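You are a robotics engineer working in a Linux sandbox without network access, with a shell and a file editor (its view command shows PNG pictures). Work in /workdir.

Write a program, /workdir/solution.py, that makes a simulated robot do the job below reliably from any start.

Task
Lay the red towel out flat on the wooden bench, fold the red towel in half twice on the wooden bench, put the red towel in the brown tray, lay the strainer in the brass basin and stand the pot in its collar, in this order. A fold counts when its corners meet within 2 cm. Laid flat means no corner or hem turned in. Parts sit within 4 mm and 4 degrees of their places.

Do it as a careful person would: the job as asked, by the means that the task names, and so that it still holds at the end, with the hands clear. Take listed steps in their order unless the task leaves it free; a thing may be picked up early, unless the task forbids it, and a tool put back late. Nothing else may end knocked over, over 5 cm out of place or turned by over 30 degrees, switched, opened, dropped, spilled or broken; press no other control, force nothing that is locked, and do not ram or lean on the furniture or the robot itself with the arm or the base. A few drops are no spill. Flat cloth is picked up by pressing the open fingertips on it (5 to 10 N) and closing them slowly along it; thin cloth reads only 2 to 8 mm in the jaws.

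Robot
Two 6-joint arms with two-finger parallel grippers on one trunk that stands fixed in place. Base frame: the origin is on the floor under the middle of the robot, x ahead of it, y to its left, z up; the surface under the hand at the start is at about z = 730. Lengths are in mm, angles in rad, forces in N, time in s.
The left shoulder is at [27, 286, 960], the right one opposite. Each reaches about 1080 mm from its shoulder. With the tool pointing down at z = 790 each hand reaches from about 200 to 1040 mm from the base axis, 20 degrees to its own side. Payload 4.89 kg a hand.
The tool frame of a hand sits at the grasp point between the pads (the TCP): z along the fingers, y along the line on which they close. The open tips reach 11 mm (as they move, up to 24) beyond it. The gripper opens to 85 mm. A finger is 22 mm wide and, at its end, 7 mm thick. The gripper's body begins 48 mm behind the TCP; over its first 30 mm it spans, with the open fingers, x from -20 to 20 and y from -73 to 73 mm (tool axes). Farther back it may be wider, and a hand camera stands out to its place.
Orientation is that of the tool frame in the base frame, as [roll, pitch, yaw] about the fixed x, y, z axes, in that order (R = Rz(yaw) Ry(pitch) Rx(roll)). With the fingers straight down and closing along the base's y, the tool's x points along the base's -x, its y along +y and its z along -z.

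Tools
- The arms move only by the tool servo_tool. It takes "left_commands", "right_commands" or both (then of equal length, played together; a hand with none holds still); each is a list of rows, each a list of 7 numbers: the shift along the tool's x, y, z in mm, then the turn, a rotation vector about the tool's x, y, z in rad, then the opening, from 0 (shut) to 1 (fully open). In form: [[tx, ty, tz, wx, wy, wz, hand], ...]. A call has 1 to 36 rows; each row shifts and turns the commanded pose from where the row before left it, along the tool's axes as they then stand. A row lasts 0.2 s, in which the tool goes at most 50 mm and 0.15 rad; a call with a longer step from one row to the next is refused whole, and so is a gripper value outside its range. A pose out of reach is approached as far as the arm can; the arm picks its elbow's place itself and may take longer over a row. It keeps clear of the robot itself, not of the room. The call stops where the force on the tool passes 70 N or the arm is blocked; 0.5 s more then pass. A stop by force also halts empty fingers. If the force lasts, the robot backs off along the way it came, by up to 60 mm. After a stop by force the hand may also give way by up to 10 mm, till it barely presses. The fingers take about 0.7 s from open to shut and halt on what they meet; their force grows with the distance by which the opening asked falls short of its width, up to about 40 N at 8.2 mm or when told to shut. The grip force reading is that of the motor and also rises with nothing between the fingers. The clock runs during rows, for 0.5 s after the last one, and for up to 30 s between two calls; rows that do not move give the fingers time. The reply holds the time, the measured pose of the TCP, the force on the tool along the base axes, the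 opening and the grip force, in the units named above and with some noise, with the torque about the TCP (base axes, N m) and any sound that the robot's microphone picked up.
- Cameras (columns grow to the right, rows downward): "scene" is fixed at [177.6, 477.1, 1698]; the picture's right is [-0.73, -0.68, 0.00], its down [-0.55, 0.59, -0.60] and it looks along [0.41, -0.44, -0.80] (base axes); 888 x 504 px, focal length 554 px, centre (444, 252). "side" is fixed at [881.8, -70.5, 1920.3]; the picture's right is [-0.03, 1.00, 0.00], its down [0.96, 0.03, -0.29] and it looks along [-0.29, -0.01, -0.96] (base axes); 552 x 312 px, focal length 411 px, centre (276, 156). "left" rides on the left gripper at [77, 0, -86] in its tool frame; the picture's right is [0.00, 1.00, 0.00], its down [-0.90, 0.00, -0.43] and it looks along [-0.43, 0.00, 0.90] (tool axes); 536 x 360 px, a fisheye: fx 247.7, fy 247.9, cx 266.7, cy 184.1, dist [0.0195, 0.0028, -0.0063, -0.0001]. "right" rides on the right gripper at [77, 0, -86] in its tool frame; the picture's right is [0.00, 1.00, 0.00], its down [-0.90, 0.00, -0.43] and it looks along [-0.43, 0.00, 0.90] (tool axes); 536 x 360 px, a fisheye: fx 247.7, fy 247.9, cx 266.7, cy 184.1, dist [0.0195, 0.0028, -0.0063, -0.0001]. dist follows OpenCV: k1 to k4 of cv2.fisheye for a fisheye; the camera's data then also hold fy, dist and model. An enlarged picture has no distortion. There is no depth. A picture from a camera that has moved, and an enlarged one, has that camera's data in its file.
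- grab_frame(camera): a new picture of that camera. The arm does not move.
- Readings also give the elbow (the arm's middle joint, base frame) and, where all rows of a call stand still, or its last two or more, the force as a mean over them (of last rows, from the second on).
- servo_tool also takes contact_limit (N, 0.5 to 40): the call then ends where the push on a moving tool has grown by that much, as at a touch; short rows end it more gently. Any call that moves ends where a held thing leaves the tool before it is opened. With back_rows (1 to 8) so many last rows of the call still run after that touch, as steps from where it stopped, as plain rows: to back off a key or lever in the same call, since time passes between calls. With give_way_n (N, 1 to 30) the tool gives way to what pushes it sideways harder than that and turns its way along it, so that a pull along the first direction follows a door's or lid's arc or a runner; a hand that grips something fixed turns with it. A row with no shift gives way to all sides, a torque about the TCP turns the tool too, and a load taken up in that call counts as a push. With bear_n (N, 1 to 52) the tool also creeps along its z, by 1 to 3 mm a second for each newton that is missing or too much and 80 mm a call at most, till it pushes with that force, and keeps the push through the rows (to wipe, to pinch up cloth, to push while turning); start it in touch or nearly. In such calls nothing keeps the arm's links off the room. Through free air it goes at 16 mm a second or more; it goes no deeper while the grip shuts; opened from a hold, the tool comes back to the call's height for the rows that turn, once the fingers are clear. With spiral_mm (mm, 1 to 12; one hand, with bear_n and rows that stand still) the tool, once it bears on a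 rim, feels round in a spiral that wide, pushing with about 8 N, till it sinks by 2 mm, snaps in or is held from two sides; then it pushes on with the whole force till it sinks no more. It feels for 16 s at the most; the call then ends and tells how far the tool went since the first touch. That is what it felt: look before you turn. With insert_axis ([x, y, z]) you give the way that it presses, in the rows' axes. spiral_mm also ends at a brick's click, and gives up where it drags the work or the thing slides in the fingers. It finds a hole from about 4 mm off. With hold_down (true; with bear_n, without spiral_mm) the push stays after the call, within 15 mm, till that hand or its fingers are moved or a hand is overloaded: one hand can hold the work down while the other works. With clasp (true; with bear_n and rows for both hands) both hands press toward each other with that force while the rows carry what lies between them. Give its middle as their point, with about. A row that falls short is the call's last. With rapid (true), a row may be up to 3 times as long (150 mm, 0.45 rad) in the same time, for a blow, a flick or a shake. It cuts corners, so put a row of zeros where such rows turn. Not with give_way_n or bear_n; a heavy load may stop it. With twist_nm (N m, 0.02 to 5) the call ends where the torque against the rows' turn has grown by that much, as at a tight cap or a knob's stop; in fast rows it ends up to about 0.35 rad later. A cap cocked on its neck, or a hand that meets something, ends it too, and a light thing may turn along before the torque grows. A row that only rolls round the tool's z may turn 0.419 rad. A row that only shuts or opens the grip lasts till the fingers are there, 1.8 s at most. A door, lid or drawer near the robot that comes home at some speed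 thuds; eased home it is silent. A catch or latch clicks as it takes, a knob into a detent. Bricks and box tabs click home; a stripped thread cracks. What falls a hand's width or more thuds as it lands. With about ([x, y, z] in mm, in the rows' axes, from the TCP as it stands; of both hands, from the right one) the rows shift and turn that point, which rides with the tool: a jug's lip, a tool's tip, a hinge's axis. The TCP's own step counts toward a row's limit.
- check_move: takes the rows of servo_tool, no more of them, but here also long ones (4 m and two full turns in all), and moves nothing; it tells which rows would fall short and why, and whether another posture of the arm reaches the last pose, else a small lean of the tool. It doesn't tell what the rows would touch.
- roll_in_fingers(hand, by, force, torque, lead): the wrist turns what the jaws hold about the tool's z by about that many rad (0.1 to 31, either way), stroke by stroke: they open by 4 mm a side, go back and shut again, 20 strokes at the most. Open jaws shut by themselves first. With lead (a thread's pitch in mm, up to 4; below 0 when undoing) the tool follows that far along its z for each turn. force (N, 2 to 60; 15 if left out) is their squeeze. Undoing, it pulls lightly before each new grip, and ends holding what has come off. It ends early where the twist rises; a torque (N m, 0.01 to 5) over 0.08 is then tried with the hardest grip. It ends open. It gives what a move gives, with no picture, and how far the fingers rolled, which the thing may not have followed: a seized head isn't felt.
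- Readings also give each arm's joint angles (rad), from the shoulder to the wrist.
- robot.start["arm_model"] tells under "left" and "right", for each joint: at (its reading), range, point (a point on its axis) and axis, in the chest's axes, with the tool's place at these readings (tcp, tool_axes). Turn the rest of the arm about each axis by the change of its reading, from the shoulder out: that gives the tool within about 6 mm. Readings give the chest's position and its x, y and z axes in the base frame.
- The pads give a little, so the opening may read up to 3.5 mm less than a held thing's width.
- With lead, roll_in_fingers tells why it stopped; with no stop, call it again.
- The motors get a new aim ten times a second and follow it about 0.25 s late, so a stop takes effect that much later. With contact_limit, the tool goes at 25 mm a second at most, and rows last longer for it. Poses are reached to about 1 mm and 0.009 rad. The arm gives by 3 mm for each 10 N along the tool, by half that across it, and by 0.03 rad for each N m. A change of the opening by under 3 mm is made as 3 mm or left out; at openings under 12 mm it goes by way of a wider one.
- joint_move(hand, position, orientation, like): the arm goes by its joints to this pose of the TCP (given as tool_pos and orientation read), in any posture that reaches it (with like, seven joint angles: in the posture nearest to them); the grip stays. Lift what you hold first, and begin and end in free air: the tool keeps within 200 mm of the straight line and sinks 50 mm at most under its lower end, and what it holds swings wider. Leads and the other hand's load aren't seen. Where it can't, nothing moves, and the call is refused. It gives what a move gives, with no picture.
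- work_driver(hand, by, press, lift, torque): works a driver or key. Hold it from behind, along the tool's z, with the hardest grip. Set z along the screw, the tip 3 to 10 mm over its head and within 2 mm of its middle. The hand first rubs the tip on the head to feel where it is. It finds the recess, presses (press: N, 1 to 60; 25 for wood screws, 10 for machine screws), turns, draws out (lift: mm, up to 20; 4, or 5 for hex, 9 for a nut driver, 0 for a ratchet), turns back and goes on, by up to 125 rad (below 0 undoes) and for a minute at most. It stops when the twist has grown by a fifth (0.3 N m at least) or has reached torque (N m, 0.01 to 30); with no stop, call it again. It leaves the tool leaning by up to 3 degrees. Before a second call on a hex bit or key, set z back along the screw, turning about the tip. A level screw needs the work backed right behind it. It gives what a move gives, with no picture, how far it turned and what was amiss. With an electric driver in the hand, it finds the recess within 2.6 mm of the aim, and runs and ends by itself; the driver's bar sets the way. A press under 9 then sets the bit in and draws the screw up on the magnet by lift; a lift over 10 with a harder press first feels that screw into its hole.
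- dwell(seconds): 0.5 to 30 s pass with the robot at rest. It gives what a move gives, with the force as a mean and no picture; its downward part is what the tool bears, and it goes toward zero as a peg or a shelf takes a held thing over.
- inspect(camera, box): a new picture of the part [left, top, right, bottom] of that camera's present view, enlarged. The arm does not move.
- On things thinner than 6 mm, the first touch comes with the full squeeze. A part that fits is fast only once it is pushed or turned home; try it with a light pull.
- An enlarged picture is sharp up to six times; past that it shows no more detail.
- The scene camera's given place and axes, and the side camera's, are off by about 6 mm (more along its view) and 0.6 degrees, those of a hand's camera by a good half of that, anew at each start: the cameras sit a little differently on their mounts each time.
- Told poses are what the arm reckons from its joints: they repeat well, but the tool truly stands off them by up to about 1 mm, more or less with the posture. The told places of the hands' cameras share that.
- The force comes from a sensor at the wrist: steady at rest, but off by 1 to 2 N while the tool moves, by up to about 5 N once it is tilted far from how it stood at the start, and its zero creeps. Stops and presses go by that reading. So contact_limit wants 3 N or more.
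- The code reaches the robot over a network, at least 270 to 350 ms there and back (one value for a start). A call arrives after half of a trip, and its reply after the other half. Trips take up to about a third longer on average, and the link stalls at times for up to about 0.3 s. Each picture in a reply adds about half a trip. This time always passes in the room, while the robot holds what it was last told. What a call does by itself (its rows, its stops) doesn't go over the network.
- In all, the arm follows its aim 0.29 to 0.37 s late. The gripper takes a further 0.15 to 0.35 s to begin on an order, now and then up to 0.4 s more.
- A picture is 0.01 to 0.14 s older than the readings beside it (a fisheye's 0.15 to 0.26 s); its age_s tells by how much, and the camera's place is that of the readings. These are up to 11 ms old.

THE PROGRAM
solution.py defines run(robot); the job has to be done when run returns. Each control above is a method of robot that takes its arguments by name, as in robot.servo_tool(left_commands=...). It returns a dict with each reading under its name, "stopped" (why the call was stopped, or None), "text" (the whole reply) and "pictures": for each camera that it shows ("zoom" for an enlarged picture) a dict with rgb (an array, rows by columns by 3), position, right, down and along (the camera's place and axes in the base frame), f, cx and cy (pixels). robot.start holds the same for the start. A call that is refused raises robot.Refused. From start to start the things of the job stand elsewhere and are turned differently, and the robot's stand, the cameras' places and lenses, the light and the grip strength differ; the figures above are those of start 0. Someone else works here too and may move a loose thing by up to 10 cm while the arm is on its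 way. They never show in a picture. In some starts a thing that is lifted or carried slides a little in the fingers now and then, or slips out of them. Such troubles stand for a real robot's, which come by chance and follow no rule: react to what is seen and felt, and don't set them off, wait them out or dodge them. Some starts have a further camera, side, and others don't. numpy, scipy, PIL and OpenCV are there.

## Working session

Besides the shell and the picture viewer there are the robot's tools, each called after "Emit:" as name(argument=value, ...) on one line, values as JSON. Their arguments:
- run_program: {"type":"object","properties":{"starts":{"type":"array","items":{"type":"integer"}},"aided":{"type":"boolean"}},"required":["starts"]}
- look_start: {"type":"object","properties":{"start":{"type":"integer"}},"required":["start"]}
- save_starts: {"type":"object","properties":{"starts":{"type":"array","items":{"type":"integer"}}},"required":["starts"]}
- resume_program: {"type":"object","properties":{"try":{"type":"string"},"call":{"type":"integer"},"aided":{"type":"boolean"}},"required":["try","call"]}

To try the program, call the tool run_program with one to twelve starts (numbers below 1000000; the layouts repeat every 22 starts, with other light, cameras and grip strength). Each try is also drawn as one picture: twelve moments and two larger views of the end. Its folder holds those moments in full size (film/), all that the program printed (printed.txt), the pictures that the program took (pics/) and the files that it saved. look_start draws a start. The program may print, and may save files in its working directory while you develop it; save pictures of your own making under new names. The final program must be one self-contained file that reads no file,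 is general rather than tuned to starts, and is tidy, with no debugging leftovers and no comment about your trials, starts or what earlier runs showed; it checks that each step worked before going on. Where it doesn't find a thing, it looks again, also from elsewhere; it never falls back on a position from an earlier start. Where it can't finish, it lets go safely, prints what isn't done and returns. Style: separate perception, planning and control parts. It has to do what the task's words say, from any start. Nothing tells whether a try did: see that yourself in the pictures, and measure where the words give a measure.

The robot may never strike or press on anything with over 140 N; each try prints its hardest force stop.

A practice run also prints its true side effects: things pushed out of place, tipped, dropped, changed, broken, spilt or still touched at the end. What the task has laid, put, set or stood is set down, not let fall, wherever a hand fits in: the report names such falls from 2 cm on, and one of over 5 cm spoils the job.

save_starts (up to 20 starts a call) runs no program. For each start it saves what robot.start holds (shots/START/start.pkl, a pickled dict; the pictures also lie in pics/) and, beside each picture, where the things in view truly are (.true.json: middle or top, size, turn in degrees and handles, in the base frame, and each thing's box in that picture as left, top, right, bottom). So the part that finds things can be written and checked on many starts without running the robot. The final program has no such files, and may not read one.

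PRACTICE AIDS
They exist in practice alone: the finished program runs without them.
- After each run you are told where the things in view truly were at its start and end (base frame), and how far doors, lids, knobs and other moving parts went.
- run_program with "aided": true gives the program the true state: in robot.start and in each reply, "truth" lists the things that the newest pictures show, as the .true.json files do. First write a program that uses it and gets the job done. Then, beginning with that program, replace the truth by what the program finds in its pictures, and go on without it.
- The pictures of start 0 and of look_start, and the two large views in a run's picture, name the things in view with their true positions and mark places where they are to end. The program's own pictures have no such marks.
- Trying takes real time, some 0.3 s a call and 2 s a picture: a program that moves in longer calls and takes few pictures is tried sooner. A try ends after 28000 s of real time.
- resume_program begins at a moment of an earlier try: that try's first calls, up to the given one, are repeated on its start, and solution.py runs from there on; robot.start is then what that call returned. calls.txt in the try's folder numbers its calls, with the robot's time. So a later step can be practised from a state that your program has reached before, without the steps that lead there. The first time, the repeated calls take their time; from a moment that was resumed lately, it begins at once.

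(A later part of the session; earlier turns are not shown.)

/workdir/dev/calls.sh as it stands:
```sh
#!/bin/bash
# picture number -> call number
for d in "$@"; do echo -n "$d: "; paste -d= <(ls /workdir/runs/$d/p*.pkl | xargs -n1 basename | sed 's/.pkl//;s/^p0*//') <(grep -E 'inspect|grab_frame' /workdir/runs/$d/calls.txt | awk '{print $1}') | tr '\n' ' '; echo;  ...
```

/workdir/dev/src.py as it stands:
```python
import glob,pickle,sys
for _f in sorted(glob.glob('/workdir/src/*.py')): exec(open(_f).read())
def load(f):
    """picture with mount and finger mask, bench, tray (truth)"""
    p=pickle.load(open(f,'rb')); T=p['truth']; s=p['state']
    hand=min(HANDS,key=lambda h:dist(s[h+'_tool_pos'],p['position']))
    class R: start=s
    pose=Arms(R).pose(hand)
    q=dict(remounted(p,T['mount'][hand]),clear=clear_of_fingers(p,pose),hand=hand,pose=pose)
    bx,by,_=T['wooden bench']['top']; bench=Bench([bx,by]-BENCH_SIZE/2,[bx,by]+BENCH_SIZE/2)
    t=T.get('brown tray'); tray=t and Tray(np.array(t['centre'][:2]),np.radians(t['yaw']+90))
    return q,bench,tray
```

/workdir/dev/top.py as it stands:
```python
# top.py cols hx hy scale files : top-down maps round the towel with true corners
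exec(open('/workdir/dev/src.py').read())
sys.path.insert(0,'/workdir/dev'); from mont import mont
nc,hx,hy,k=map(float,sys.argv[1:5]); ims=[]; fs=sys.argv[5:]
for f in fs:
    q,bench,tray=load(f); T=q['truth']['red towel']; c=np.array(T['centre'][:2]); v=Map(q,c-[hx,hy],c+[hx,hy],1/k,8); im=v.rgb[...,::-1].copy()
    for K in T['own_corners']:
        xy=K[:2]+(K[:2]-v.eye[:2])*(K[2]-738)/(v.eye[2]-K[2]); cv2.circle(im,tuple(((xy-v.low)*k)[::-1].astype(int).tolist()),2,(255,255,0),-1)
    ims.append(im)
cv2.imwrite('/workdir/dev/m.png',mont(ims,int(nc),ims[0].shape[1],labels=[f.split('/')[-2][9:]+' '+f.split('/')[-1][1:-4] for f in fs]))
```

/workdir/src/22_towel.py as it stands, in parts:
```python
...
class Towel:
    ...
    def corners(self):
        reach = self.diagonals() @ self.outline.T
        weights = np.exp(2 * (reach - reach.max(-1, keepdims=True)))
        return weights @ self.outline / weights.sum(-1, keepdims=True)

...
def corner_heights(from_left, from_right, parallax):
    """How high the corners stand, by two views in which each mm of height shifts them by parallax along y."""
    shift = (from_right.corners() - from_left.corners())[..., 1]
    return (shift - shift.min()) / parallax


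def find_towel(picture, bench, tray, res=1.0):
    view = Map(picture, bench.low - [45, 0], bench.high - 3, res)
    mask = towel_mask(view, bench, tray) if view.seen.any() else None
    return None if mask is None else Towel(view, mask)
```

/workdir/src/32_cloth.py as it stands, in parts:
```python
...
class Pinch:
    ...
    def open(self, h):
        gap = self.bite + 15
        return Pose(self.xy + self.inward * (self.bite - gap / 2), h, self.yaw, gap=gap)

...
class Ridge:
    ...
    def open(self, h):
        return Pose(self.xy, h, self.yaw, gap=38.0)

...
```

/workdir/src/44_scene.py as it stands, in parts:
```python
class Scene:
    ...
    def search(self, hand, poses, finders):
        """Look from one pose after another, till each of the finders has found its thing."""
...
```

Emit:
run_program(starts=[198,200,202,203,205,208,209,212,214,216,217,218], aided=true)

```text
start 198: the program ran to its end; ended at 430 s after 135 calls; force stops 0; side effects: none; picture: runs/114_start198/film.png
truly, at the start (base frame, mm): red towel middle [654.0, 333.0, 752.0], its own corners [[706.0, 233.0, 731.0], [629.0, 354.0, 731.0], [566.0, 313.0, 731.0], [742.0, 354.0, 731.0]], 20% lying open; wooden bench top [728.0, -120.0, 730.0], turned 90.0 degrees; towel tray top [451.0, -402.0, 735.0], turned -88.0 degrees; brass basin middle [680.0, -301.0, 755.0], turned -90.0 degrees; brass strainer middle [707.0, -528.0, 744.0], turned 36.0 degrees; brass water pot middle [827.0, -356.0, 783.0], turned 158.0 degrees; brown tray middle [451.0, -402.0, 741.0], turned -88.0 degrees; camera rig leaflet middle [467.0, -1044.0, 1213.0], turned -90.0 degrees
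truly, at the end (base frame, mm): red towel middle [651.0, 118.0, 734.0], its own corners [[670.0, -128.0, 731.0], [489.0, 216.0, 735.0], [728.0, 360.0, 736.0], [532.0, 14.0, 731.0]], 56% lying open; wooden bench top [728.0, -120.0, 730.0], turned 90.0 degrees; towel tray top [451.0, -402.0, 735.0], turned -88.0 degrees; brass basin middle [680.0, -301.0, 755.0], turned -90.0 degrees; brass strainer middle [707.0, -528.0, 744.0], turned 36.0 degrees; brass water pot middle [827.0, -356.0, 783.0], turned 158.0 degrees; reed mat middle [728.0, -385.0, 732.0], turned -90.0 degrees; brown tray middle [451.0, -402.0, 741.0], turned -88.0 degrees
EXC RuntimeError('time')

start 200: the program ran to its end; ended at 458 s after 145 calls; force stops 0; side effects: none; picture: runs/114_start200/film.png
truly, at the start (base frame, mm): red towel middle [581.0, 140.0, 752.0], its own corners [[664.0, 48.0, 731.0], [549.0, 151.0, 733.0], [505.0, 90.0, 731.0], [643.0, 190.0, 731.0]], 20% lying open; wooden bench top [678.0, -270.0, 730.0], turned 90.0 degrees; towel tray top [416.0, -580.0, 735.0], turned -85.0 degrees; brass basin middle [656.0, -464.0, 755.0], turned -90.0 degrees; brass strainer middle [655.0, -636.0, 744.0], turned -90.0 degrees; brass water pot middle [812.0, -636.0, 783.0], turned -158.0 degrees; brown tray middle [416.0, -580.0, 741.0], turned -85.0 degrees; reed mat middle [705.0, -548.0, 732.0], turned -90.0 degrees
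truly, at the end (base frame, mm): red towel middle [411.0, -581.0, 739.0], its own corners [[331.0, -496.0, 736.0], [342.0, -494.0, 752.0], [338.0, -476.0, 739.0], [329.0, -500.0, 737.0]], 27% lying open; wooden bench top [678.0, -270.0, 730.0], turned 90.0 degrees; towel tray top [416.0, -580.0, 735.0], turned -85.0 degrees; brass basin middle [656.0, -464.0, 755.0], turned -90.0 degrees; brass strainer middle [655.0, -636.0, 744.0], turned -90.0 degrees; brass water pot middle [812.0, -636.0, 783.0], turned -158.0 degrees; brown tray middle [416.0, -580.0, 741.0], turned -85.0 degrees
EXC RuntimeError('done')

start 202: the program ran to its end; ended at 426 s after 132 calls; force stops 2, the hardest at 70 N; side effects: none; picture: runs/114_start202/film.png
truly, at the start (base frame, mm): red towel middle [759.0, 406.0, 752.0], its own corners [[857.0, 356.0, 731.0], [729.0, 414.0, 731.0], [708.0, 335.0, 731.0], [822.0, 490.0, 731.0]], 21% lying open; wooden bench top [828.0, -20.0, 730.0], turned 90.0 degrees; towel tray top [549.0, -268.0, 735.0], turned -92.0 degrees; brass basin middle [783.0, -236.0, 755.0], turned -86.0 degrees; brass strainer middle [791.0, -408.0, 744.0], turned -86.0 degrees; brass water pot middle [932.0, -419.0, 783.0], turned -165.0 degrees; dish cloth middle [179.0, -879.0, 911.0], its own corners [[332.0, -718.0, 911.0], [29.0, -726.0, 911.0], [32.0, -1030.0, 911.0], [334.0, -1022.0, 911.0]], 100% lying open
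truly, at the end (base frame, mm): red towel middle [599.0, 423.0, 739.0], its own corners [[683.0, 505.0, 731.0], [759.0, 447.0, 743.0], [511.0, 437.0, 737.0], [693.0, 360.0, 731.0]], 33% lying open; wooden bench top [828.0, -20.0, 730.0], turned 90.0 degrees; towel tray top [549.0, -268.0, 735.0], turned -92.0 degrees; brass basin middle [815.0, -246.0, 755.0], turned -95.0 degrees; brass strainer middle [791.0, -408.0, 744.0], turned -86.0 degrees; brass water pot middle [932.0, -419.0, 783.0], turned -165.0 degrees; reed mat middle [836.0, -317.0, 732.0], turned -86.0 degrees; brown tray middle [549.0, -268.0, 741.0], turned -92.0 degrees
EXC RuntimeError('time')

start 203: the program ran to its end; ended at 412 s after 134 calls; force stops 0; side effects: none; picture: runs/114_start203/film.png
truly, at the start (base frame, mm): red towel middle [515.0, 289.0, 749.0], its own corners [[575.0, 185.0, 731.0], [491.0, 306.0, 733.0], [421.0, 238.0, 731.0], [623.0, 323.0, 731.0]], 22% lying open; wooden bench top [628.0, -170.0, 730.0], turned 90.0 degrees; towel tray top [355.0, -435.0, 735.0], turned -87.0 degrees; brass basin middle [586.0, -349.0, 755.0], turned -90.0 degrees; brass strainer middle [646.0, -577.0, 744.0], turned 117.0 degrees; brass water pot middle [743.0, -405.0, 783.0], turned 146.0 degrees; reed mat middle [634.0, -433.0, 732.0], turned -90.0 degrees; brown tray middle [355.0, -435.0, 741.0], turned -87.0 degrees
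truly, at the end (base frame, mm): red towel middle [601.0, 82.0, 743.0], its own corners [[670.0, 31.0, 731.0], [586.0, 329.0, 731.0], [581.0, 77.0, 731.0], [589.0, -29.0, 731.0]], 38% lying open; wooden bench top [628.0, -170.0, 730.0], turned 90.0 degrees; towel tray top [355.0, -435.0, 735.0], turned -87.0 degrees; brass basin middle [586.0, -349.0, 755.0], turned -90.0 degrees; brass strainer middle [646.0, -577.0, 744.0], turned 117.0 degrees; brass water pot middle [743.0, -405.0, 783.0], turned 146.0 degrees; brown tray middle [355.0, -435.0, 741.0], turned -87.0 degrees; reed mat middle [634.0, -433.0, 732.0], turned -90.0 degrees
EXC RuntimeError('time')

start 205: the program ran to its end; ended at 344 s after 109 calls; force stops 0; side effects: none; picture: runs/114_start205/film.png
truly, at the start (base frame, mm): red towel middle [537.0, 93.0, 750.0], its own corners [[608.0, -2.0, 731.0], [509.0, 106.0, 731.0], [470.0, 49.0, 731.0], [627.0, 148.0, 731.0]], 23% lying open; wooden bench top [628.0, -370.0, 730.0], turned 90.0 degrees; towel tray top [343.0, -623.0, 735.0], turned -91.0 degrees; brass basin middle [590.0, -547.0, 755.0], turned -86.0 degrees; brass strainer middle [601.0, -719.0, 744.0], turned -86.0 degrees; brass water pot middle [723.0, -694.0, 783.0], turned -177.0 degrees; brown tray middle [343.0, -623.0, 741.0], turned -91.0 degrees
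truly, at the end (base frame, mm): red towel middle [342.0, -625.0, 739.0], its own corners [[294.0, -513.0, 736.0], [289.0, -532.0, 754.0], [287.0, -516.0, 745.0], [295.0, -518.0, 740.0]], 26% lying open; wooden bench top [628.0, -370.0, 730.0], turned 90.0 degrees; towel tray top [342.0, -620.0, 735.0], turned -91.0 degrees; brass basin middle [590.0, -547.0, 755.0], turned -86.0 degrees; brass strainer middle [601.0, -719.0, 744.0], turned -86.0 degrees; brass water pot middle [723.0, -694.0, 783.0], turned -177.0 degrees; brown tray middle [342.0, -620.0, 741.0], turned -91.0 degrees
EXC RuntimeError('done')

start 208: the program ran to its end; ended at 411 s after 147 calls; force stops 0; side effects: none; picture: runs/114_start208/film.png
truly, at the start (base frame, mm): red towel middle [560.0, 224.0, 750.0], its own corners [[678.0, 197.0, 731.0], [531.0, 227.0, 731.0], [512.0, 123.0, 731.0], [642.0, 304.0, 731.0]], 23% lying open; wooden bench top [678.0, -170.0, 730.0], turned 90.0 degrees; towel tray top [404.0, -455.0, 735.0], turned -88.0 degrees; brass basin middle [641.0, -263.0, 754.0], turned -62.0 degrees; brass strainer middle [698.0, -571.0, 744.0], turned 106.0 degrees; brass water pot middle [798.0, -407.0, 783.0], turned 74.0 degrees; reed mat middle [678.0, -435.0, 732.0], turned -90.0 degrees; brown tray middle [404.0, -455.0, 741.0], turned -88.0 degrees
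truly, at the end (base frame, mm): red towel middle [559.0, -154.0, 744.0], its own corners [[543.0, -376.0, 731.0], [549.0, -116.0, 731.0], [560.0, 90.0, 733.0], [558.0, -250.0, 731.0]], 24% lying open; wooden bench top [678.0, -170.0, 730.0], turned 90.0 degrees; towel tray top [404.0, -455.0, 735.0], turned -88.0 degrees; brass basin middle [641.0, -263.0, 754.0], turned -62.0 degrees; brass strainer middle [698.0, -571.0, 744.0], turned 106.0 degrees; brass water pot middle [798.0, -407.0, 783.0], turned 74.0 degrees; brown tray middle [404.0, -455.0, 741.0], turned -88.0 degrees; reed mat middle [678.0, -435.0, 732.0], turned -90.0 degrees
EXC RuntimeError('time')

start 209: the program ran to its end; ended at 408 s after 131 calls; force stops 0; side effects: none; picture: runs/114_start209/film.png
truly, at the start (base frame, mm): red towel middle [530.0, 144.0, 754.0], its own corners [[632.0, 108.0, 731.0], [500.0, 148.0, 732.0], [485.0, 63.0, 731.0], [608.0, 206.0, 731.0]], 19% lying open; wooden bench top [678.0, -320.0, 730.0], turned 90.0 degrees; towel tray top [418.0, -618.0, 735.0], turned -90.0 degrees; brass basin middle [637.0, -505.0, 755.0], turned -93.0 degrees; brass strainer middle [643.0, -744.0, 744.0], turned 63.0 degrees; brass water pot middle [758.0, -595.0, 783.0], turned -93.0 degrees; brown tray middle [418.0, -618.0, 741.0], turned -90.0 degrees; reed mat middle [681.0, -591.0, 732.0], turned -93.0 degrees
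truly, at the end (base frame, mm): red towel middle [592.0, -15.0, 738.0], its own corners [[583.0, -191.0, 733.0], [530.0, -18.0, 772.0], [581.0, 227.0, 751.0], [620.0, -101.0, 731.0]], 39% lying open; wooden bench top [678.0, -320.0, 730.0], turned 90.0 degrees; towel tray top [418.0, -618.0, 735.0], turned -90.0 degrees; brass basin middle [637.0, -505.0, 755.0], turned -93.0 degrees; brass strainer middle [643.0, -744.0, 744.0], turned 63.0 degrees; brass water pot middle [758.0, -595.0, 783.0], turned -93.0 degrees; reed mat middle [681.0, -591.0, 732.0], turned -93.0 degrees
EXC RuntimeError('time')

start 212: the program ran to its end; ended at 401 s after 132 calls; force stops 0; side effects: none; picture: runs/114_start212/film.png
truly, at the start (base frame, mm): red towel middle [494.0, 95.0, 750.0], its own corners [[559.0, -6.0, 731.0], [466.0, 112.0, 731.0], [401.0, 51.0, 731.0], [600.0, 108.0, 731.0]], 23% lying open; wooden bench top [628.0, -320.0, 730.0], turned 90.0 degrees; towel tray top [362.0, -573.0, 735.0], turned -93.0 degrees; brass basin middle [592.0, -478.0, 755.0], turned -89.0 degrees; brass strainer middle [586.0, -686.0, 744.0], turned 93.0 degrees; brass water pot middle [744.0, -608.0, 783.0], turned 32.0 degrees; brown tray middle [362.0, -573.0, 741.0], turned -93.0 degrees
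truly, at the end (base frame, mm): red towel middle [587.0, -11.0, 737.0], its own corners [[560.0, -222.0, 740.0], [509.0, -20.0, 741.0], [586.0, 240.0, 749.0], [611.0, -70.0, 731.0]], 41% lying open; wooden bench top [628.0, -320.0, 730.0], turned 90.0 degrees; towel tray top [362.0, -573.0, 735.0], turned -93.0 degrees; brass basin middle [592.0, -478.0, 755.0], turned -89.0 degrees; brass strainer middle [586.0, -686.0, 744.0], turned 93.0 degrees; brass water pot middle [744.0, -608.0, 783.0], turned 32.0 degrees
EXC RuntimeError('time')

start 214: the program ran to its end; ended at 410 s after 133 calls; force stops 0; side effects: none; picture: runs/114_start214/film.png
truly, at the start (base frame, mm): red towel middle [547.0, 225.0, 752.0], its own corners [[645.0, 165.0, 731.0], [518.0, 240.0, 732.0], [498.0, 157.0, 731.0], [614.0, 305.0, 731.0]], 21% lying open; wooden bench top [678.0, -170.0, 730.0], turned 90.0 degrees; towel tray top [419.0, -445.0, 735.0], turned -88.0 degrees; brass basin middle [645.0, -373.0, 755.0], turned 0.0 degrees; brass strainer middle [640.0, -529.0, 744.0], turned -92.0 degrees; brass water pot middle [827.0, -474.0, 782.0], turned 23.0 degrees; brown tray middle [419.0, -445.0, 741.0], turned -88.0 degrees; reed mat middle [693.0, -443.0, 732.0], turned -92.0 degrees
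truly, at the end (base frame, mm): red towel middle [643.0, 91.0, 735.0], its own corners [[465.0, 136.0, 735.0], [740.0, -128.0, 732.0], [529.0, 42.0, 731.0], [648.0, 254.0, 743.0]], 56% lying open; wooden bench top [678.0, -170.0, 730.0], turned 90.0 degrees; towel tray top [419.0, -445.0, 735.0], turned -88.0 degrees; brass basin middle [712.0, -403.0, 755.0], turned -38.0 degrees; brass strainer middle [640.0, -529.0, 744.0], turned -92.0 degrees; brass water pot middle [827.0, -474.0, 782.0], turned 23.0 degrees; reed mat middle [693.0, -443.0, 732.0], turned -92.0 degrees
EXC RuntimeError('time')

start 216: the program ran to its end; ended at 407 s after 119 calls; force stops 0; side effects: none; picture: runs/114_start216/film.png
truly, at the start (base frame, mm): red towel middle [496.0, 198.0, 754.0], its own corners [[599.0, 140.0, 731.0], [468.0, 207.0, 732.0], [451.0, 131.0, 732.0], [572.0, 269.0, 731.0]], 22% lying open; wooden bench top [628.0, -270.0, 730.0], turned 90.0 degrees; towel tray top [374.0, -524.0, 735.0], turned -92.0 degrees; brass basin middle [606.0, -479.0, 755.0], turned -90.0 degrees; brass strainer middle [604.0, -651.0, 744.0], turned -90.0 degrees; brass water pot middle [742.0, -665.0, 783.0], turned -44.0 degrees; reed mat middle [654.0, -563.0, 732.0], turned -90.0 degrees; brown tray middle [374.0, -524.0, 741.0], turned -92.0 degrees
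truly, at the end (base frame, mm): red towel middle [371.0, -523.0, 739.0], its own corners [[309.0, -416.0, 736.0], [306.0, -440.0, 756.0], [302.0, -428.0, 750.0], [318.0, -424.0, 746.0]], 27% lying open; wooden bench top [628.0, -270.0, 730.0], turned 90.0 degrees; towel tray top [374.0, -520.0, 735.0], turned -92.0 degrees; brass basin middle [606.0, -479.0, 755.0], turned -90.0 degrees; brass strainer middle [604.0, -651.0, 744.0], turned -90.0 degrees; brass water pot middle [742.0, -665.0, 783.0], turned -44.0 degrees; brown tray middle [374.0, -520.0, 741.0], turned -92.0 degrees
EXC RuntimeError('done')

start 217: the program ran to its end; ended at 437 s after 134 calls; force stops 0; side effects: none; picture: runs/114_start217/film.png
truly, at the start (base frame, mm): red towel middle [622.0, 61.0, 751.0], its own corners [[717.0, 0.0, 731.0], [591.0, 72.0, 732.0], [570.0, -6.0, 731.0], [693.0, 124.0, 731.0]], 21% lying open; wooden bench top [678.0, -370.0, 730.0], turned 90.0 degrees; towel tray top [391.0, -663.0, 735.0], turned -91.0 degrees; brass basin middle [657.0, -512.0, 755.0], turned 160.0 degrees; brass strainer middle [628.0, -723.0, 744.0], turned -90.0 degrees; brass water pot middle [787.0, -681.0, 783.0], turned 135.0 degrees; brown tray middle [391.0, -663.0, 741.0], turned -91.0 degrees; camera rig leaflet middle [417.0, -1294.0, 1213.0], turned -90.0 degrees
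truly, at the end (base frame, mm): red towel middle [388.0, -643.0, 738.0], its own corners [[317.0, -548.0, 747.0], [321.0, -545.0, 737.0], [323.0, -543.0, 738.0], [322.0, -545.0, 747.0]], 26% lying open; wooden bench top [678.0, -370.0, 730.0], turned 90.0 degrees; towel tray top [391.0, -658.0, 735.0], turned -91.0 degrees; brass basin middle [657.0, -512.0, 755.0], turned 160.0 degrees; brass strainer middle [628.0, -723.0, 744.0], turned -90.0 degrees; brass water pot middle [787.0, -681.0, 783.0], turned 135.0 degrees; brown tray middle [391.0, -658.0, 741.0], turned -91.0 degrees
EXC RuntimeError('done')

start 218: the program ran to its end; ended at 411 s after 128 calls; force stops 0; side effects: none; picture: runs/114_start218/film.png
truly, at the start (base frame, mm): red towel middle [521.0, 123.0, 751.0], its own corners [[622.0, 66.0, 731.0], [481.0, 127.0, 731.0], [477.0, 63.0, 731.0], [583.0, 198.0, 731.0]], 21% lying open; wooden bench top [628.0, -320.0, 730.0], turned 90.0 degrees; towel tray top [371.0, -543.0, 735.0], turned -87.0 degrees; brass basin middle [591.0, -486.0, 755.0], turned -89.0 degrees; brass strainer middle [617.0, -677.0, 744.0], turned 72.0 degrees; brass water pot middle [779.0, -635.0, 782.0], turned 47.0 degrees; brown tray middle [371.0, -543.0, 741.0], turned -87.0 degrees; reed mat middle [641.0, -568.0, 732.0], turned -89.0 degrees
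truly, at the end (base frame, mm): red towel middle [553.0, 32.0, 731.0], its own corners [[703.0, -170.0, 732.0], [701.0, 237.0, 731.0], [406.0, 236.0, 731.0], [417.0, -176.0, 731.0]], 98% lying open; wooden bench top [628.0, -320.0, 730.0], turned 90.0 degrees; towel tray top [371.0, -543.0, 735.0], turned -87.0 degrees; brass basin middle [591.0, -486.0, 755.0], turned -89.0 degrees; brass strainer middle [617.0, -677.0, 744.0], turned 72.0 degrees; brass water pot middle [779.0, -635.0, 782.0], turned 47.0 degrees; reed mat middle [641.0, -568.0, 732.0], turned -89.0 degrees
EXC RuntimeError('time')
```

```bash
cd /workdir; python3 dev/st.py runs/114_*
```

```text
114_start198 t {trail the cloth was not caught} RtS {spread the cloth was not caught} RSSkckc
  t=241 flat z [1,3,1,1] 0.97 740.0 f1 R [2,5,3] L [1,1,0] True,[154,417],0.511,0.02 
   f2 x[5,5,0,1] y[2,-2,0,2] z[13,16,1,2] P6 D16 False,[151,211],0.258,0.12 tt {trail the cloth was not caught} RtS {spread the cloth was not caught} RS end t=429
114_start200 tS {spread the cloth was not caught} RSS {spread stopped in row 19 (left hand): the held thing left the tool; the commanded pose } RS {spread the cloth was not caught} RS {spread stopped in row 6 (left hand): the held thing left the tool; the commanded pose i} Rt {trail the cloth was not caught} RtSckc
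  t=343 flat z [1,9,1,1] 0.99 741.0 f1 R [-5,-10,11] L [2,-6,6] True,[152,422],0.524,0.009 
   f2 x[21,6,0,-2] y[18,-5,0,-5] z[5,22,1,3] P33 D33 True,[154,218],0.271,0.015  STOW
   f2 x[7,11,0,-2] y[20,2,0,-4] z[9,22,6,7] P26 D26 True,[160,219],0.284,0.01  end t=458
114_start202 tSS {spread stopped in row 12 (left hand): the held thing left the tool; the commanded pose } RSkSt {trail stopped in row 11 (left hand): the force on the tool passed its limit at 70 N (th} Rt {trail the cloth was not caught} Rt {trail stopped in row 11 (left hand): the force on the tool passed its limit at 70 N (th} RtS {spread the cloth was not caught} RSS end t=426
114_start203 t {trail the cloth was not caught} RtS {spread the cloth was not caught} RSS {spread the cloth was not caught} RtSS {spread the cloth was not caught} RS {spread stopped in row 28 (right hand): the held thing left the tool; the commanded pose} RS {spread a pose was out of reach} RS {spread stopped in row 12 (left hand): the held thing left the tool; the commanded pose } Rtt {trail stopped in row 12 (left hand): the held thing left the tool; the commanded pose i} R end t=412
114_start205 t {trail the cloth was not caught} RtS {spread stopped in row 8 (right hand): the held thing left the tool; the commanded pose } RS {spread stopped in row 13 (right hand): the held thing left the tool; the commanded pose} RtSc
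  t=225 flat z [1,12,11,7] 0.98 742.0 f1 R [-1,-6,5] L [1,-8,8] True,[153,423],0.527,0.002 
   f2 x[-7,-4,0,0] y[-5,-21,0,-7] z[10,19,1,5] P21 D28 True,[163,215],0.273,0.001  STOW
   f2 x[-7,-5,0,1] y[-3,-19,0,-5] z[15,24,6,10] P20 D27 True,[162,217],0.279,0.002  end t=343
114_start208 tt {trail the cloth was not caught} Rtt {trail the cloth was not caught} RtS {spread the cloth was not caught} RS {spread stopped in row 16 (right hand): the held thing left the tool; the commanded pose} Rt {trail stopped in row 13 (left hand): the held thing left the tool; the commanded pose i} Rt {trail the cloth was not caught} Rt {trail the cloth was not caught} RtS {spread the cloth was not caught} RS {spread a pose was out of reach} RS {spread the cloth was not caught} Rt {trail stopped in row 12 (left hand): the held thing left the tool; the commanded pose i} R end t=411
114_start209 tttS {spread the cloth was not caught} RSkS {spread stopped in row 21 (right hand): the held thing left the tool; the commanded pose} RtS {spread a pose was out of reach} RSS {spread the cloth was not caught} RtS {spread the cloth was not caught} R end t=408
114_start212 t {trail the cloth was not caught} Rtt {trail the cloth was not caught} RtS {spread the cloth was not caught} RtSSkS {spread stopped in row 26 (right hand): the held thing left the tool; the commanded pose} Rt {trail the cloth was not caught} RtS {spread the cloth was not caught} RS {spread stopped in row 12 (right hand): the held thing left the tool; the commanded pose} R end t=401
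114_start214 ttS {spread the cloth was not caught} RS {spread a pose was out of reach} RS {spread the cloth was not caught} RtS {spread a pose was out of reach} RttS {spread the cloth was not caught} RtSS {spread the cloth was not caught} R end t=410
114_start216 t {trail the cloth was not caught} RtSS {spread the cloth was not caught} RSkSSc
  t=294 flat z [1,9,15,9] 1.0 745.0 f1 R [-5,-5,11] L [7,-11,9] True,[153,420],0.522,0.005 
   f2 x[-5,-1,0,9] y[-10,-22,0,-10] z[22,27,1,9] P22 D34 True,[161,214],0.272,0.007  STOW
   f2 x[-7,-3,0,9] y[-12,-24,0,-8] z[20,26,6,16] P24 D31 True,[162,217],0.281,0.005  end t=406
114_start217 t {trail the cloth was not caught} RttS {spread the cloth was not caught} RSSckcSSc
  t=322 flat z [1,1,1,3] 1.0 739.0 f1 R [4,8,4] L [2,3,1] True,[153,421],0.526,0.013 
   f2 x[2,-4,0,2] y[-3,-1,0,3] z[13,16,3,3] P7 D15 True,[157,212],0.271,0.003  STOW
   f2 x[1,-4,0,2] y[0,-3,0,2] z[17,17,7,8] P8 D12 True,[158,220],0.285,0.004  end t=436
114_start218 tS {spread the cloth was not caught} RtS {spread the cloth was not caught} RS {spread a pose was out of reach} RS {spread a pose was out of reach} Rt {trail the cloth was not caught} RtS {spread the cloth was not caught} RSkkS end t=411
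```

```bash
cd /workdir && for d in runs/114_*; do grep -h -B1 -A1 "out of reach\|passed its limit" $d/log.txt | grep -v '^!!\|^==\|^--' | sed "s/^/${d:14} /" | sed 's/F\[[^]]*\]//g; s/; the commanded pose.*//' | cut -c1-330; done | awk '!s[$0]++' | head -40
```

```text
202   [623] t=248.6 l [441.2, 495.8, 24.2]  g40.0 
202   [632] t=251.8 l [446.7, 481.1, 26.2]  g0.0 stops so far: 1, the hardest at 70 N | stopped in row 11 (left hand): the force on the tool passed its limit at 70 N (the readings are from after the stop)
202   [695] t=288.8 l [441.7, 488.9, 22.6]  g47.9 stops so far: 1, the hardest at 70 N
202   [706] t=291.9 l [448.1, 471.3, 27.0]  g1.1 stops so far: 2, the hardest at 70 N | stopped in row 11 (left hand): the force on the tool passed its limit at 70 N (the readings are from after the stop)
203   [886] t=330.1 l [520.1, 333.7, 362.4]  g1.6 r [519.5, -204.0, 358.4]  g1.1 stopped in row 36 (right hand): the force on the tool changed by as much as was asked
203   [902] t=333.9 l [184.7, 323.0, 275.5]  g1.6 r [180.2, -187.7, 269.0]  g1.1 left hand out of reach, approached as far as the arm can: row 14 (row 14: the arm would meet the robot's body; short by 8.0 mm and 0.0 rad)
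203    joints [-0.225, -0.522, 0.0, 2.276, 1.077, 1.618, -1.571] [0.239, -0.517, 0.0, 2.285, 1.354, 1.307, -1.145]
208   [904] t=352.4 l [519.1, 424.5, 355.6]  g2.3 r [520.3, -116.0, 356.6]  g1.5 stopped in row 18 (right hand): the force on the tool changed by as much as was asked
208   [917] t=355.4 l [245.7, 420.5, 308.4]  g3.0 r [226.4, -107.0, 308.4]  g1.5 left hand out of reach, approached as far as the arm can: row 10 (row 10: the arm would meet the robot's body; short by 17.0 mm and 0.017 rad) | the left upper arm leant on something, up to 18 N
208    joints [-1.148, -0.499, 0.0, 2.22, 0.899, 1.424, 0.49] [0.215, -0.513, 0.0, 2.276, 1.539, 0.97, -1.216]
209   [703] t=282.4 l [520.5, 309.4, 355.8]  g2.7 r [520.2, -230.4, 355.9]  g2.3 stopped in row 17 (right hand): the force on the tool changed by as much as was asked
209   [718] t=286.2 l [230.8, 299.8, 259.6]  g2.7 r [228.2, -219.1, 223.6]  g2.3 left hand out of reach, approached as far as the arm can: row 14 (row 14: the arm would meet the robot's body; short by 39.0 mm and 0.0 rad)
209    joints [-0.478, -0.492, 0.0, 2.325, 1.108, 1.358, -1.81] [-0.129, -0.473, 0.0, 2.409, 1.391, 1.203, 1.628]
214   [340] t=140.3 l [519.8, 313.3, 355.6]  g2.1 r [520.2, -218.0, 355.7]  g2.5 stopped in row 21 (left hand): the force on the tool changed by as much as was asked
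214   [357] t=144.2 l [234.0, 303.3, 261.9]  g2.1 r [232.7, -206.1, 224.1]  g2.5 left hand out of reach, approached as far as the arm can: row 14 (row 14: the arm would meet the robot's body; short by 40.0 mm and 0.0 rad)
214    joints [-0.529, -0.497, 0.0, 2.327, 1.091, 1.344, -1.876] [-0.106, -0.476, 0.0, 2.416, 1.426, 1.157, 1.637]
214   [606] t=231.6 l [521.2, 327.2, 357.1]  g0.8 r [520.9, -224.1, 362.7]  g2.5 
214   [620] t=235.3 l [233.2, 318.1, 276.3]  g0.8 r [231.4, -215.9, 269.4]  g2.5 left hand out of reach, approached as far as the arm can: row 13 (row 13: the arm would meet the robot's body; short by 11.0 mm and 0.0 rad)
214    joints [-0.572, -0.531, 0.0, 2.293, 1.052, 1.382, -1.969] [0.002, -0.525, 0.0, 2.292, 1.36, 1.279, -1.506]
218   [428] t=177.3 l [521.0, 308.2, 356.3]  g1.5 r [518.8, -228.1, 356.4]  g2.4 stopped in row 15 (right hand): the force on the tool changed by as much as was asked
218   [453] t=182.2 l [176.7, 289.4, 290.0]  g1.5 r [174.9, -208.1, 267.5]  g2.4 left hand out of reach, approached as far as the arm can: row 19 (row 19: the arm would meet the robot's body; short by 24.0 mm and 0.0 rad)
218    joints [-0.173, -0.531, 0.0, 2.25, 1.014, 1.51, 1.81] [0.185, -0.522, 0.0, 2.286, 1.281, 1.349, -1.094]
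218   [557] t=218.4 l [520.9, 308.3, 356.4]  g2.0 r [519.5, -228.8, 356.5]  g1.5 stopped in row 16 (left hand): the force on the tool changed by as much as was asked
218   [574] t=223.3 l [177.1, 290.4, 289.8]  g2.0 r [174.8, -209.9, 268.2]  g1.5 left hand out of reach, approached as far as the arm can: row 19 (row 19: the arm would meet the robot's body; short by 24.0 mm and 0.0 rad)
218    joints [-0.18, -0.531, 0.0, 2.25, 1.014, 1.51, 1.805] [0.176, -0.532, 0.0, 2.288, 1.278, 1.351, -1.1]
```

```bash
cd /workdir && cat > dev/gr.py <<'EOF'
# every pinch: bite, gap, distance of the aimed tip from the nearest true corner, its height, what became of it
import sys,re,numpy as np
for d in sys.argv[1:]:
    L=open(d+'/log.txt').read().split('\n'); K=None; print(d[14:],end=' ')
    for i,l in enumerate(L):
        if l.startswith('pic') and '[[' in l: K=np.array(eval(l[l.index('[['):l.index(']]')+2]))
        if l in('== trail','== spread'):
            rows=[]
            for m in L[i+1:]:
                if not m.startswith('  ['): break
                rows.append(({h:(np.array(eval(p)),float(g)) for h,p,g in re.findall(r' ([lr]) (\[[^]]*\]) F\[[^]]*\] g([\d.]+)',m)},m))
            if len(rows)<3: continue
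            k=next(j for j,r in enumerate(rows) if all(v[0][2]<45 for v in r[0].values()))
            for h,(p,g) in rows[k][0].items():
                q,g2=rows[k+1][0][h]; u=(q-p)[:2]/np.linalg.norm((q-p)[:2]); tip=q[:2]-(g-15)*u; j=np.argmin(np.linalg.norm(K[:,:2]-tip,axis=1)); e=K[j,:2]-tip
                lost=next((n for n,r in enumerate(rows[k+2:]) if h in r[0] and r[0][h][1]<.6),None)
                print(f"{l[3]}{g-15:.0f}:{g2}"+(f"({e@u:.0f},z{K[j,2]-730})" if np.linalg.norm(e)<18 else '')+(f'L{lost}' if lost is not None else ''),end=' ')
    print()
EOF
python3 dev/gr.py runs/114_*
```

```text
198 t25:0.0 t33:2.9 s23:1.9 s23:0.0(-5,z1) s33:2.9(7,z1) s33:1.9(-3,z2) s24:2.9(2,z17) s25:1.9(-10,z9) t26:2.6 t25:0.0(-2,z1) t33:1.9(-2,z1) s24:1.9(7,z15) s25:0.0(-1,z4) s33:1.9(3,z16) s33:2.6 
200 t25:2.5(17,z1) s24:2.5 s25:0.0 s33:2.8 s33:2.5 s23:1.6(-1,z6)L2 s25:1.2(0,z5) s24:0.0(-4,z1) s24:1.6(-2,z6) s24:1.2(-2,z1)L1 s24:2.5(3,z10) t24:0.0(-2,z1) t33:1.6(-1,z2) s24:1.9(10,z26) s24:1.9(-1,z1) 
202 t24:2.9 s25:2.9 s24:2.2(1,z5) s24:0.0 s24:0.7(-2,z1) s24:8.3 s25:2.2(-2,z1) s24:2.5(1,z1) s24:1.4(3,z9)L0 t25:0.0(12,z5) t24:0.0(8,z3) t33:1.1(12,z4) t34:1.4(9,z4) s25:0.0(9,z16) s24:2.2(5,z8) s33:1.4(7,z9) s33:2.2(8,z14) s24:2.5(2,z1) s25:0.7(5,z9) 
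203 t25:0.0 t34:1.9 s24:1.1 s25:0.0 s33:2.4 s33:2.7 s24:0.0(1,z1) s24:0.0(-1,z5) t33:1.9(1,z6) s24:1.6(3,z3) s25:1.9(1,z10) s24:1.1(1,z6) s23:0.0(1,z1) s23:1.9(4,z16) s23:1.1(-1,z1)L1 s24:1.6 s24:1.6(2,z5) s24:0.0(4,z11) s24:1.6(7,z13) t24:1.6(11,z21) t24:0.0 
205 t26:0.0 t34:3.2 s24:0.8(-3,z1) s24:1.5(-3,z2)L1 s24:2.0(-2,z7) s24:1.5(2,z18)L1 t24:2.5(-3,z1) s25:2.0(3,z7) s24:2.8(0,z2) 
208 t24:2.3(-3,z1) t24:0.0 t34:3.0 t24:0.0(4,z8) t34:1.5(3,z6) s24:1.9(-1,z1) s24:0.0(2,z1) s33:1.5(2,z9) s33:1.5(3,z1)L2 t24:1.5(-3,z4)L0 t24:0.0(2,z7) t33:0.0(6,z7) t43:2.3(6,z10) s24:2.3(2,z1) s24:0.0(1,z1) s33:2.3(2,z1) s33:1.5(-0,z1) s24:0.0(8,z20) s24:0.8(9,z12) t33:0.8(3,z1)L0 
209 t25:2.7 t25:0.8(-2,z1) t24:2.1 s23:0.0(-1,z8) s24:0.0(1,z2) s32:2.1(-2,z9) s33:2.1(1,z1) s24:2.1(0,z7) s24:1.7(3,z1)L1 t26:2.1 s25:2.7 s24:2.3(3,z4) s24:3.1 s24:2.3(7,z2) s24:0.0(-1,z2) s25:2.3(13,z1) t34:1.7(1,z8) s24:2.1(4,z15) s25:0.0(13,z11) 
212 t25:0.0 t34:3.2 t24:0.0(-3,z1) t34:2.0(-1,z4) s25:0.0(3,z14) s24:0.0(3,z1) t34:2.9(0,z1) s25:2.3 s25:2.0(4,z8) s24:2.0(-3,z1) s24:2.0(5,z8) s23:2.0(6,z9) s24:1.3(-1,z1)L1 t24:0.0(1,z1) t33:2.0(3,z1) s25:0.0(7,z16) s24:2.0 s33:2.0(1,z1) s32:0.0(-2,z1) 
214 t24:2.1 t24:1.5(0,z4) s24:0.0(9,z16) s24:2.5(14,z1) s34:2.1(4,z5) s34:2.5(6,z1) s24:1.5 s24:0.0 t34:1.5 s25:0.8(2,z11) s24:2.5(15,z25) t24:1.1L0 t24:2.1 s24:0.0 s24:2.1 t33:2.9 s24:2.9 s24:2.1(3,z9) s24:0.4(-2,z3) s24:2.5(-5,z8) 
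216 t25:0.0 t34:2.0 s24:2.3 s24:2.3 s25:1.6(0,z1) s25:0.0(-2,z1) s33:2.3(-2,z1) s32:1.6 s24:2.0(2,z13) s23:2.3(4,z9) s23:2.0(-3,z1) s24:1.6(-0,z1) 
217 t25:0.0(12,z1) t34:2.4(9,z1) t25:1.9(1,z6) s25:1.6(3,z17) s24:0.0(-1,z1) s33:3.2(-2,z6) s32:1.9(-1,z7) s26:2.4(9,z11) s24:1.9(-1,z1) s25:2.4(0,z1) s24:2.4(-3,z1) s24:1.9(9,z12) s25:1.9(5,z14) 
218 t24:1.5 s24:0.4 s24:2.4 t32:2.0(4,z1) s25:0.4(-1,z2) s25:0.9(9,z6) s33:1.5(-1,z3) s33:2.4(1,z1) s24:2.0 s24:4.4(1,z1) t25:0.0(6,z8) t33:1.5(4,z7) s24:0.0(-1,z4) s24:0.0 s33:1.5(3,z10) s32:2.9 s24:1.5(6,z6) s24:2.0(7,z14) 
```

```bash
cd /workdir && grep -B4 "passed its limit" runs/114_start202/log.txt | grep -v '^!!' | cut -c1-150 | head -7; cat > /tmp/b33.py <<'EOF'
import sys,re,glob
out=[]
for d in sorted(glob.glob('/workdir/runs/114_*')):
    L=open(d+'/log.txt').read().split('\n')
    for i,l in enumerate(L):
        if l=='== spread':
            blk=[]
            for m in L[i+1:]:
                if not m.startswith('  ['): break
                blk.append(m)
            if m.startswith('pic') and re.search(r'g4[789]\.',' '.join(blk[:3])): out+=glob.glob(d+'/p%03d_*'%int(m.split()[1]))
print(*out)
EOF
python3 dev/top.py 4 200 300 0.72 $(python3 /tmp/b33.py) runs/114_start202/p01[5-6]*
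```

```text
-- read_sheet (np.float64(0.63), None)
== trail
  [620] t=246.4 l [441.0, 494.9, 131.8] F[-0.7, -0.8, 0.6] g39.6 r [692.6, -425.9, 291.6] F[-0.1, -1.5, 0.4] g85.0 
  [623] t=248.6 l [441.2, 495.8, 24.2] F[0.0, -0.1, 3.9] g40.0 
  [632] t=251.8 l [446.7, 481.1, 26.2] F[-0.4, -0.8, 2.4] g0.0 stops so far: 1, the hardest at 70 N | stopped in row 11 (left hand): the force on the 
--
-- read_sheet (np.float64(0.64), None)
```

View /workdir/dev/m.png

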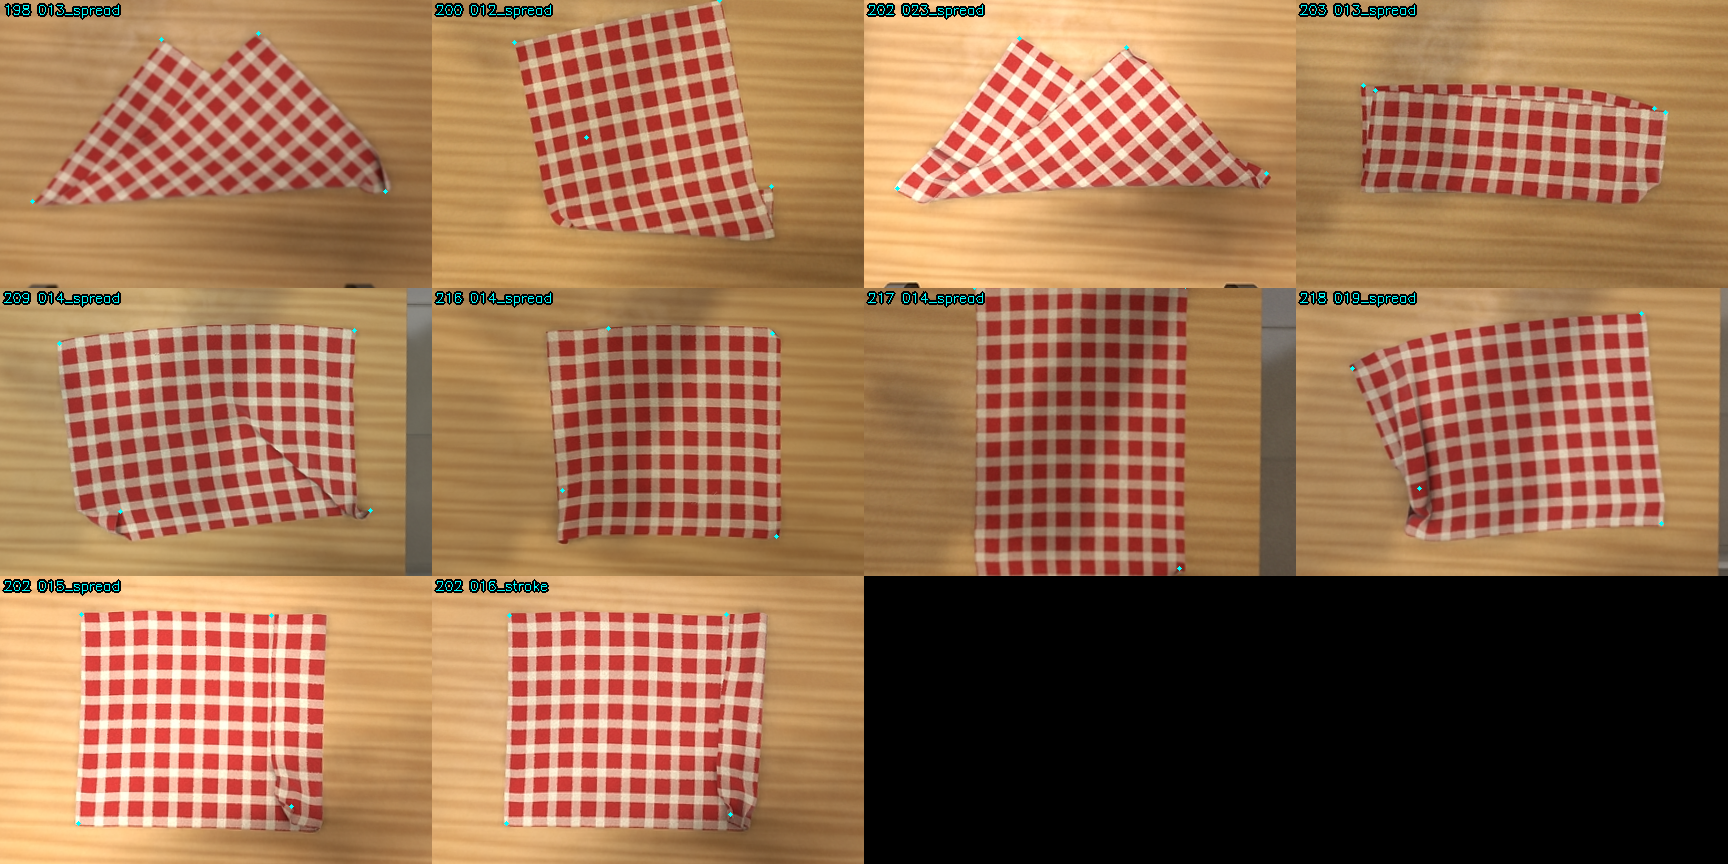

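```bash
cd /workdir && cat > dev/t_curl.py <<'EOF'
exec(open('/workdir/dev/src.py').read())
import os
rows=[]
for d in sorted(glob.glob('/workdir/runs/097_*')+glob.glob('/workdir/runs/114_*')):
    L=open(d+'/log.txt').read().split('\n')
    for i,l in enumerate(L):
        if l.startswith('-- corner_h'):
            ps=[m for m in L[:i] if m.startswith('pic')][-2:]; fs=[glob.glob(d+'/p%03d_*'%int(m.split()[1]))[0] for m in ps]
            rows.append(fs)
pickle.dump(rows,open('/tmp/curl_pairs.pkl','wb'))
E=[]
for fs in rows:
    Q=[load(f) for f in fs]; T=[find_towel(*q) for q in Q]; H=corner_heights(*T,360/440).ravel()
    K=np.array(Q[0][0]['truth']['red towel']['own_corners']); C=T[0].corners().reshape(4,2); z=np.array([K[np.argmin(np.linalg.norm(K[:,:2]-c,axis=1)),2]-731 for c in C])
    E+=list(zip(z,H))
E=np.array(E)
for a,b in ((0,1),(1,4),(4,7),(7,10),(10,13),(13,30)): s=E[(E[:,0]>=a)&(E[:,0]<b),1]; print(a,b,len(s),np.sort(s).round().astype(int).tolist() if len(s)<30 else np.percentile(s,[25,50,75,90,100]).round())
print(Q[0][0]['rgb'].shape,Q[0][0]['f'])
EOF
python3 dev/t_curl.py
```

```text
0 1 87 [ 0.  1.  4.  8. 15.]
1 4 17 [0, 0, 0, 0, 2, 3, 3, 4, 4, 4, 4, 4, 5, 5, 5, 5, 9]
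4 7 14 [0, 0, 0, 0, 0, 1, 4, 5, 5, 5, 6, 8, 8, 11]
7 10 20 [0, 0, 0, 1, 1, 2, 4, 4, 5, 5, 5, 6, 7, 7, 8, 8, 9, 9, 9, 11]
10 13 22 [0, 0, 0, 0, 3, 3, 4, 4, 4, 5, 6, 6, 6, 6, 7, 7, 8, 8, 9, 9, 10, 12]
13 30 16 [3, 4, 4, 4, 6, 7, 8, 9, 10, 11, 12, 13, 14, 15, 16, 17]
(536, 536, 3) 283.8
```

```bash
cd /workdir && cat > dev/uc.py <<'EOF'
import sys,re,numpy as np
for d in sys.argv[1:]:
    L=open(d+'/log.txt').read().split('\n'); P=lambda l:np.array(eval(l[l.index('[['):l.index(']]')+2]))
    for i,l in enumerate(L):
        if l.startswith('pic') and '[[' in l: K=P(l)
        if l=='== stroke' and L[i-1].startswith('-- corner_h'):
            N=P(next(m for m in L[i:] if m.startswith('pic'))); c=K[:,:2].mean(0)
            for a,b in zip(K,N):
                if np.abs(a-b).max()>1: u=np.sign(a[:2]-c)/1.414; print(f'{a[2]-730}>{b[2]-730}({(b-a)[:2]@u:+.0f})',end=' ')
            print('|',end=' ')
print()
EOF
python3 dev/uc.py runs/097_* runs/114_*; python3 dev/top.py 4 130 170 1.3 runs/114_start198/p*fold_again* $(for s in 200 205 216 217; do ls runs/114_start$s/p*fold_again* ; done) $(for s in 200 205 217; do ls runs/114_start$s/p*end* ; done)
```

```text
17>7(+6) | 1>1(+8) | 6>6(+1) 6>6(-1) 23>13(+11) | 20>1(+5) | 21>1(-1) | 1>1(+1) 1>1(-3) 1>1(-1) 18>6(+10) | 21>11(-1) | 10>10(-1) | 12>3(+0) | 18>1(+15) | 1>1(+1) 1>1(+22) 2>2(-79) 1>1(-53) | 
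```

View /workdir/dev/m.png

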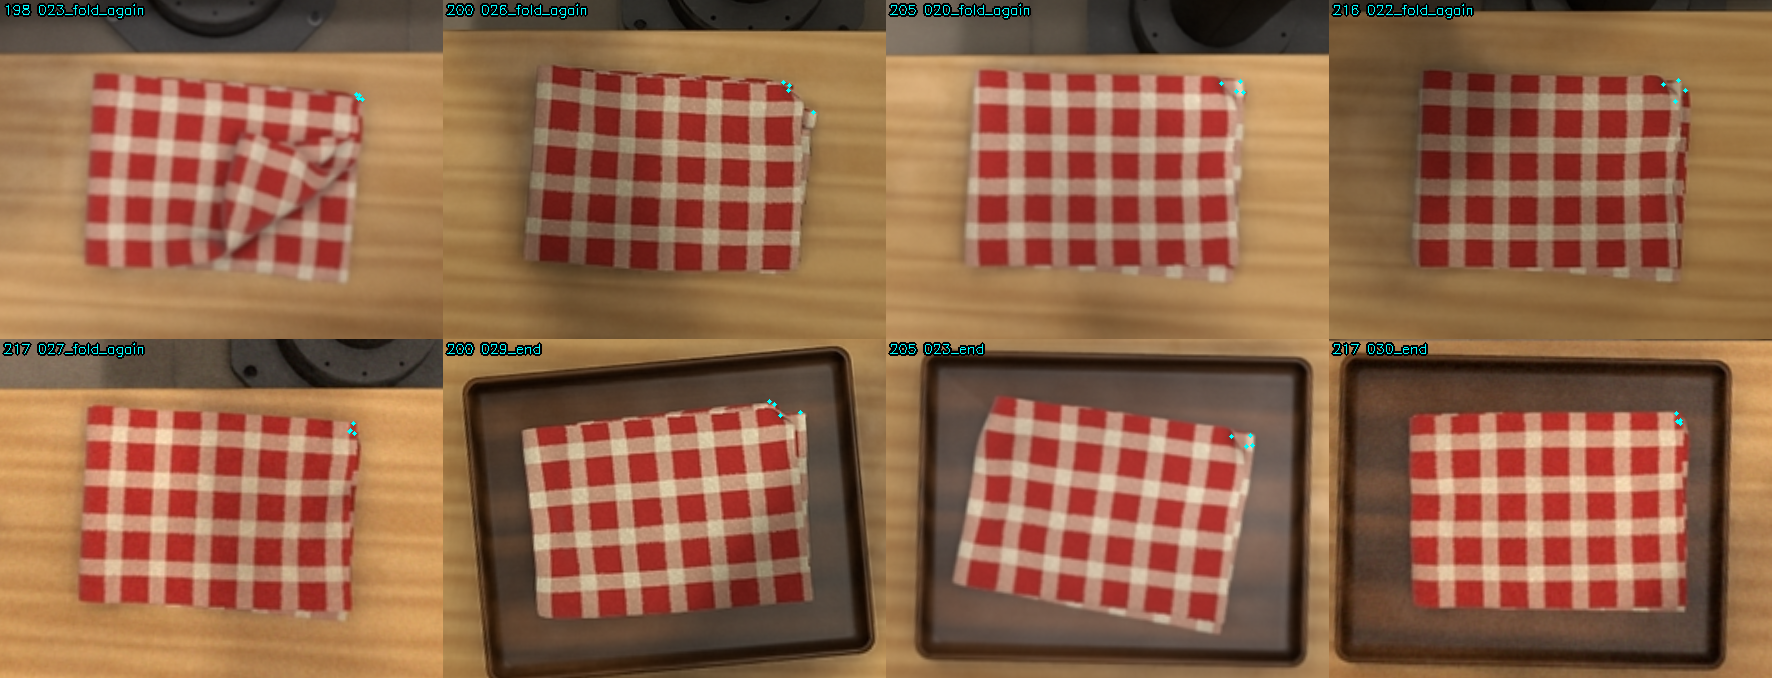

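```bash
cd /workdir && python3 dev/top.py 6 115 140 1.05 runs/097_*/p*fold_again.pkl; dev/calls.sh 114_start198 | tr ' ' '\n' | grep -B3 fold_again | tr '\n' ' '; grep "^pic 21 " runs/114_start198/log.txt
```

```text
20_curls=79 21_find_tray=81 22_find_tray=89 23_fold_again=94 pic 21 find_tray [[697, -99, 733], [709, 304, 731], [416, 314, 731], [416, -97, 731]] 0.97 740.0
```

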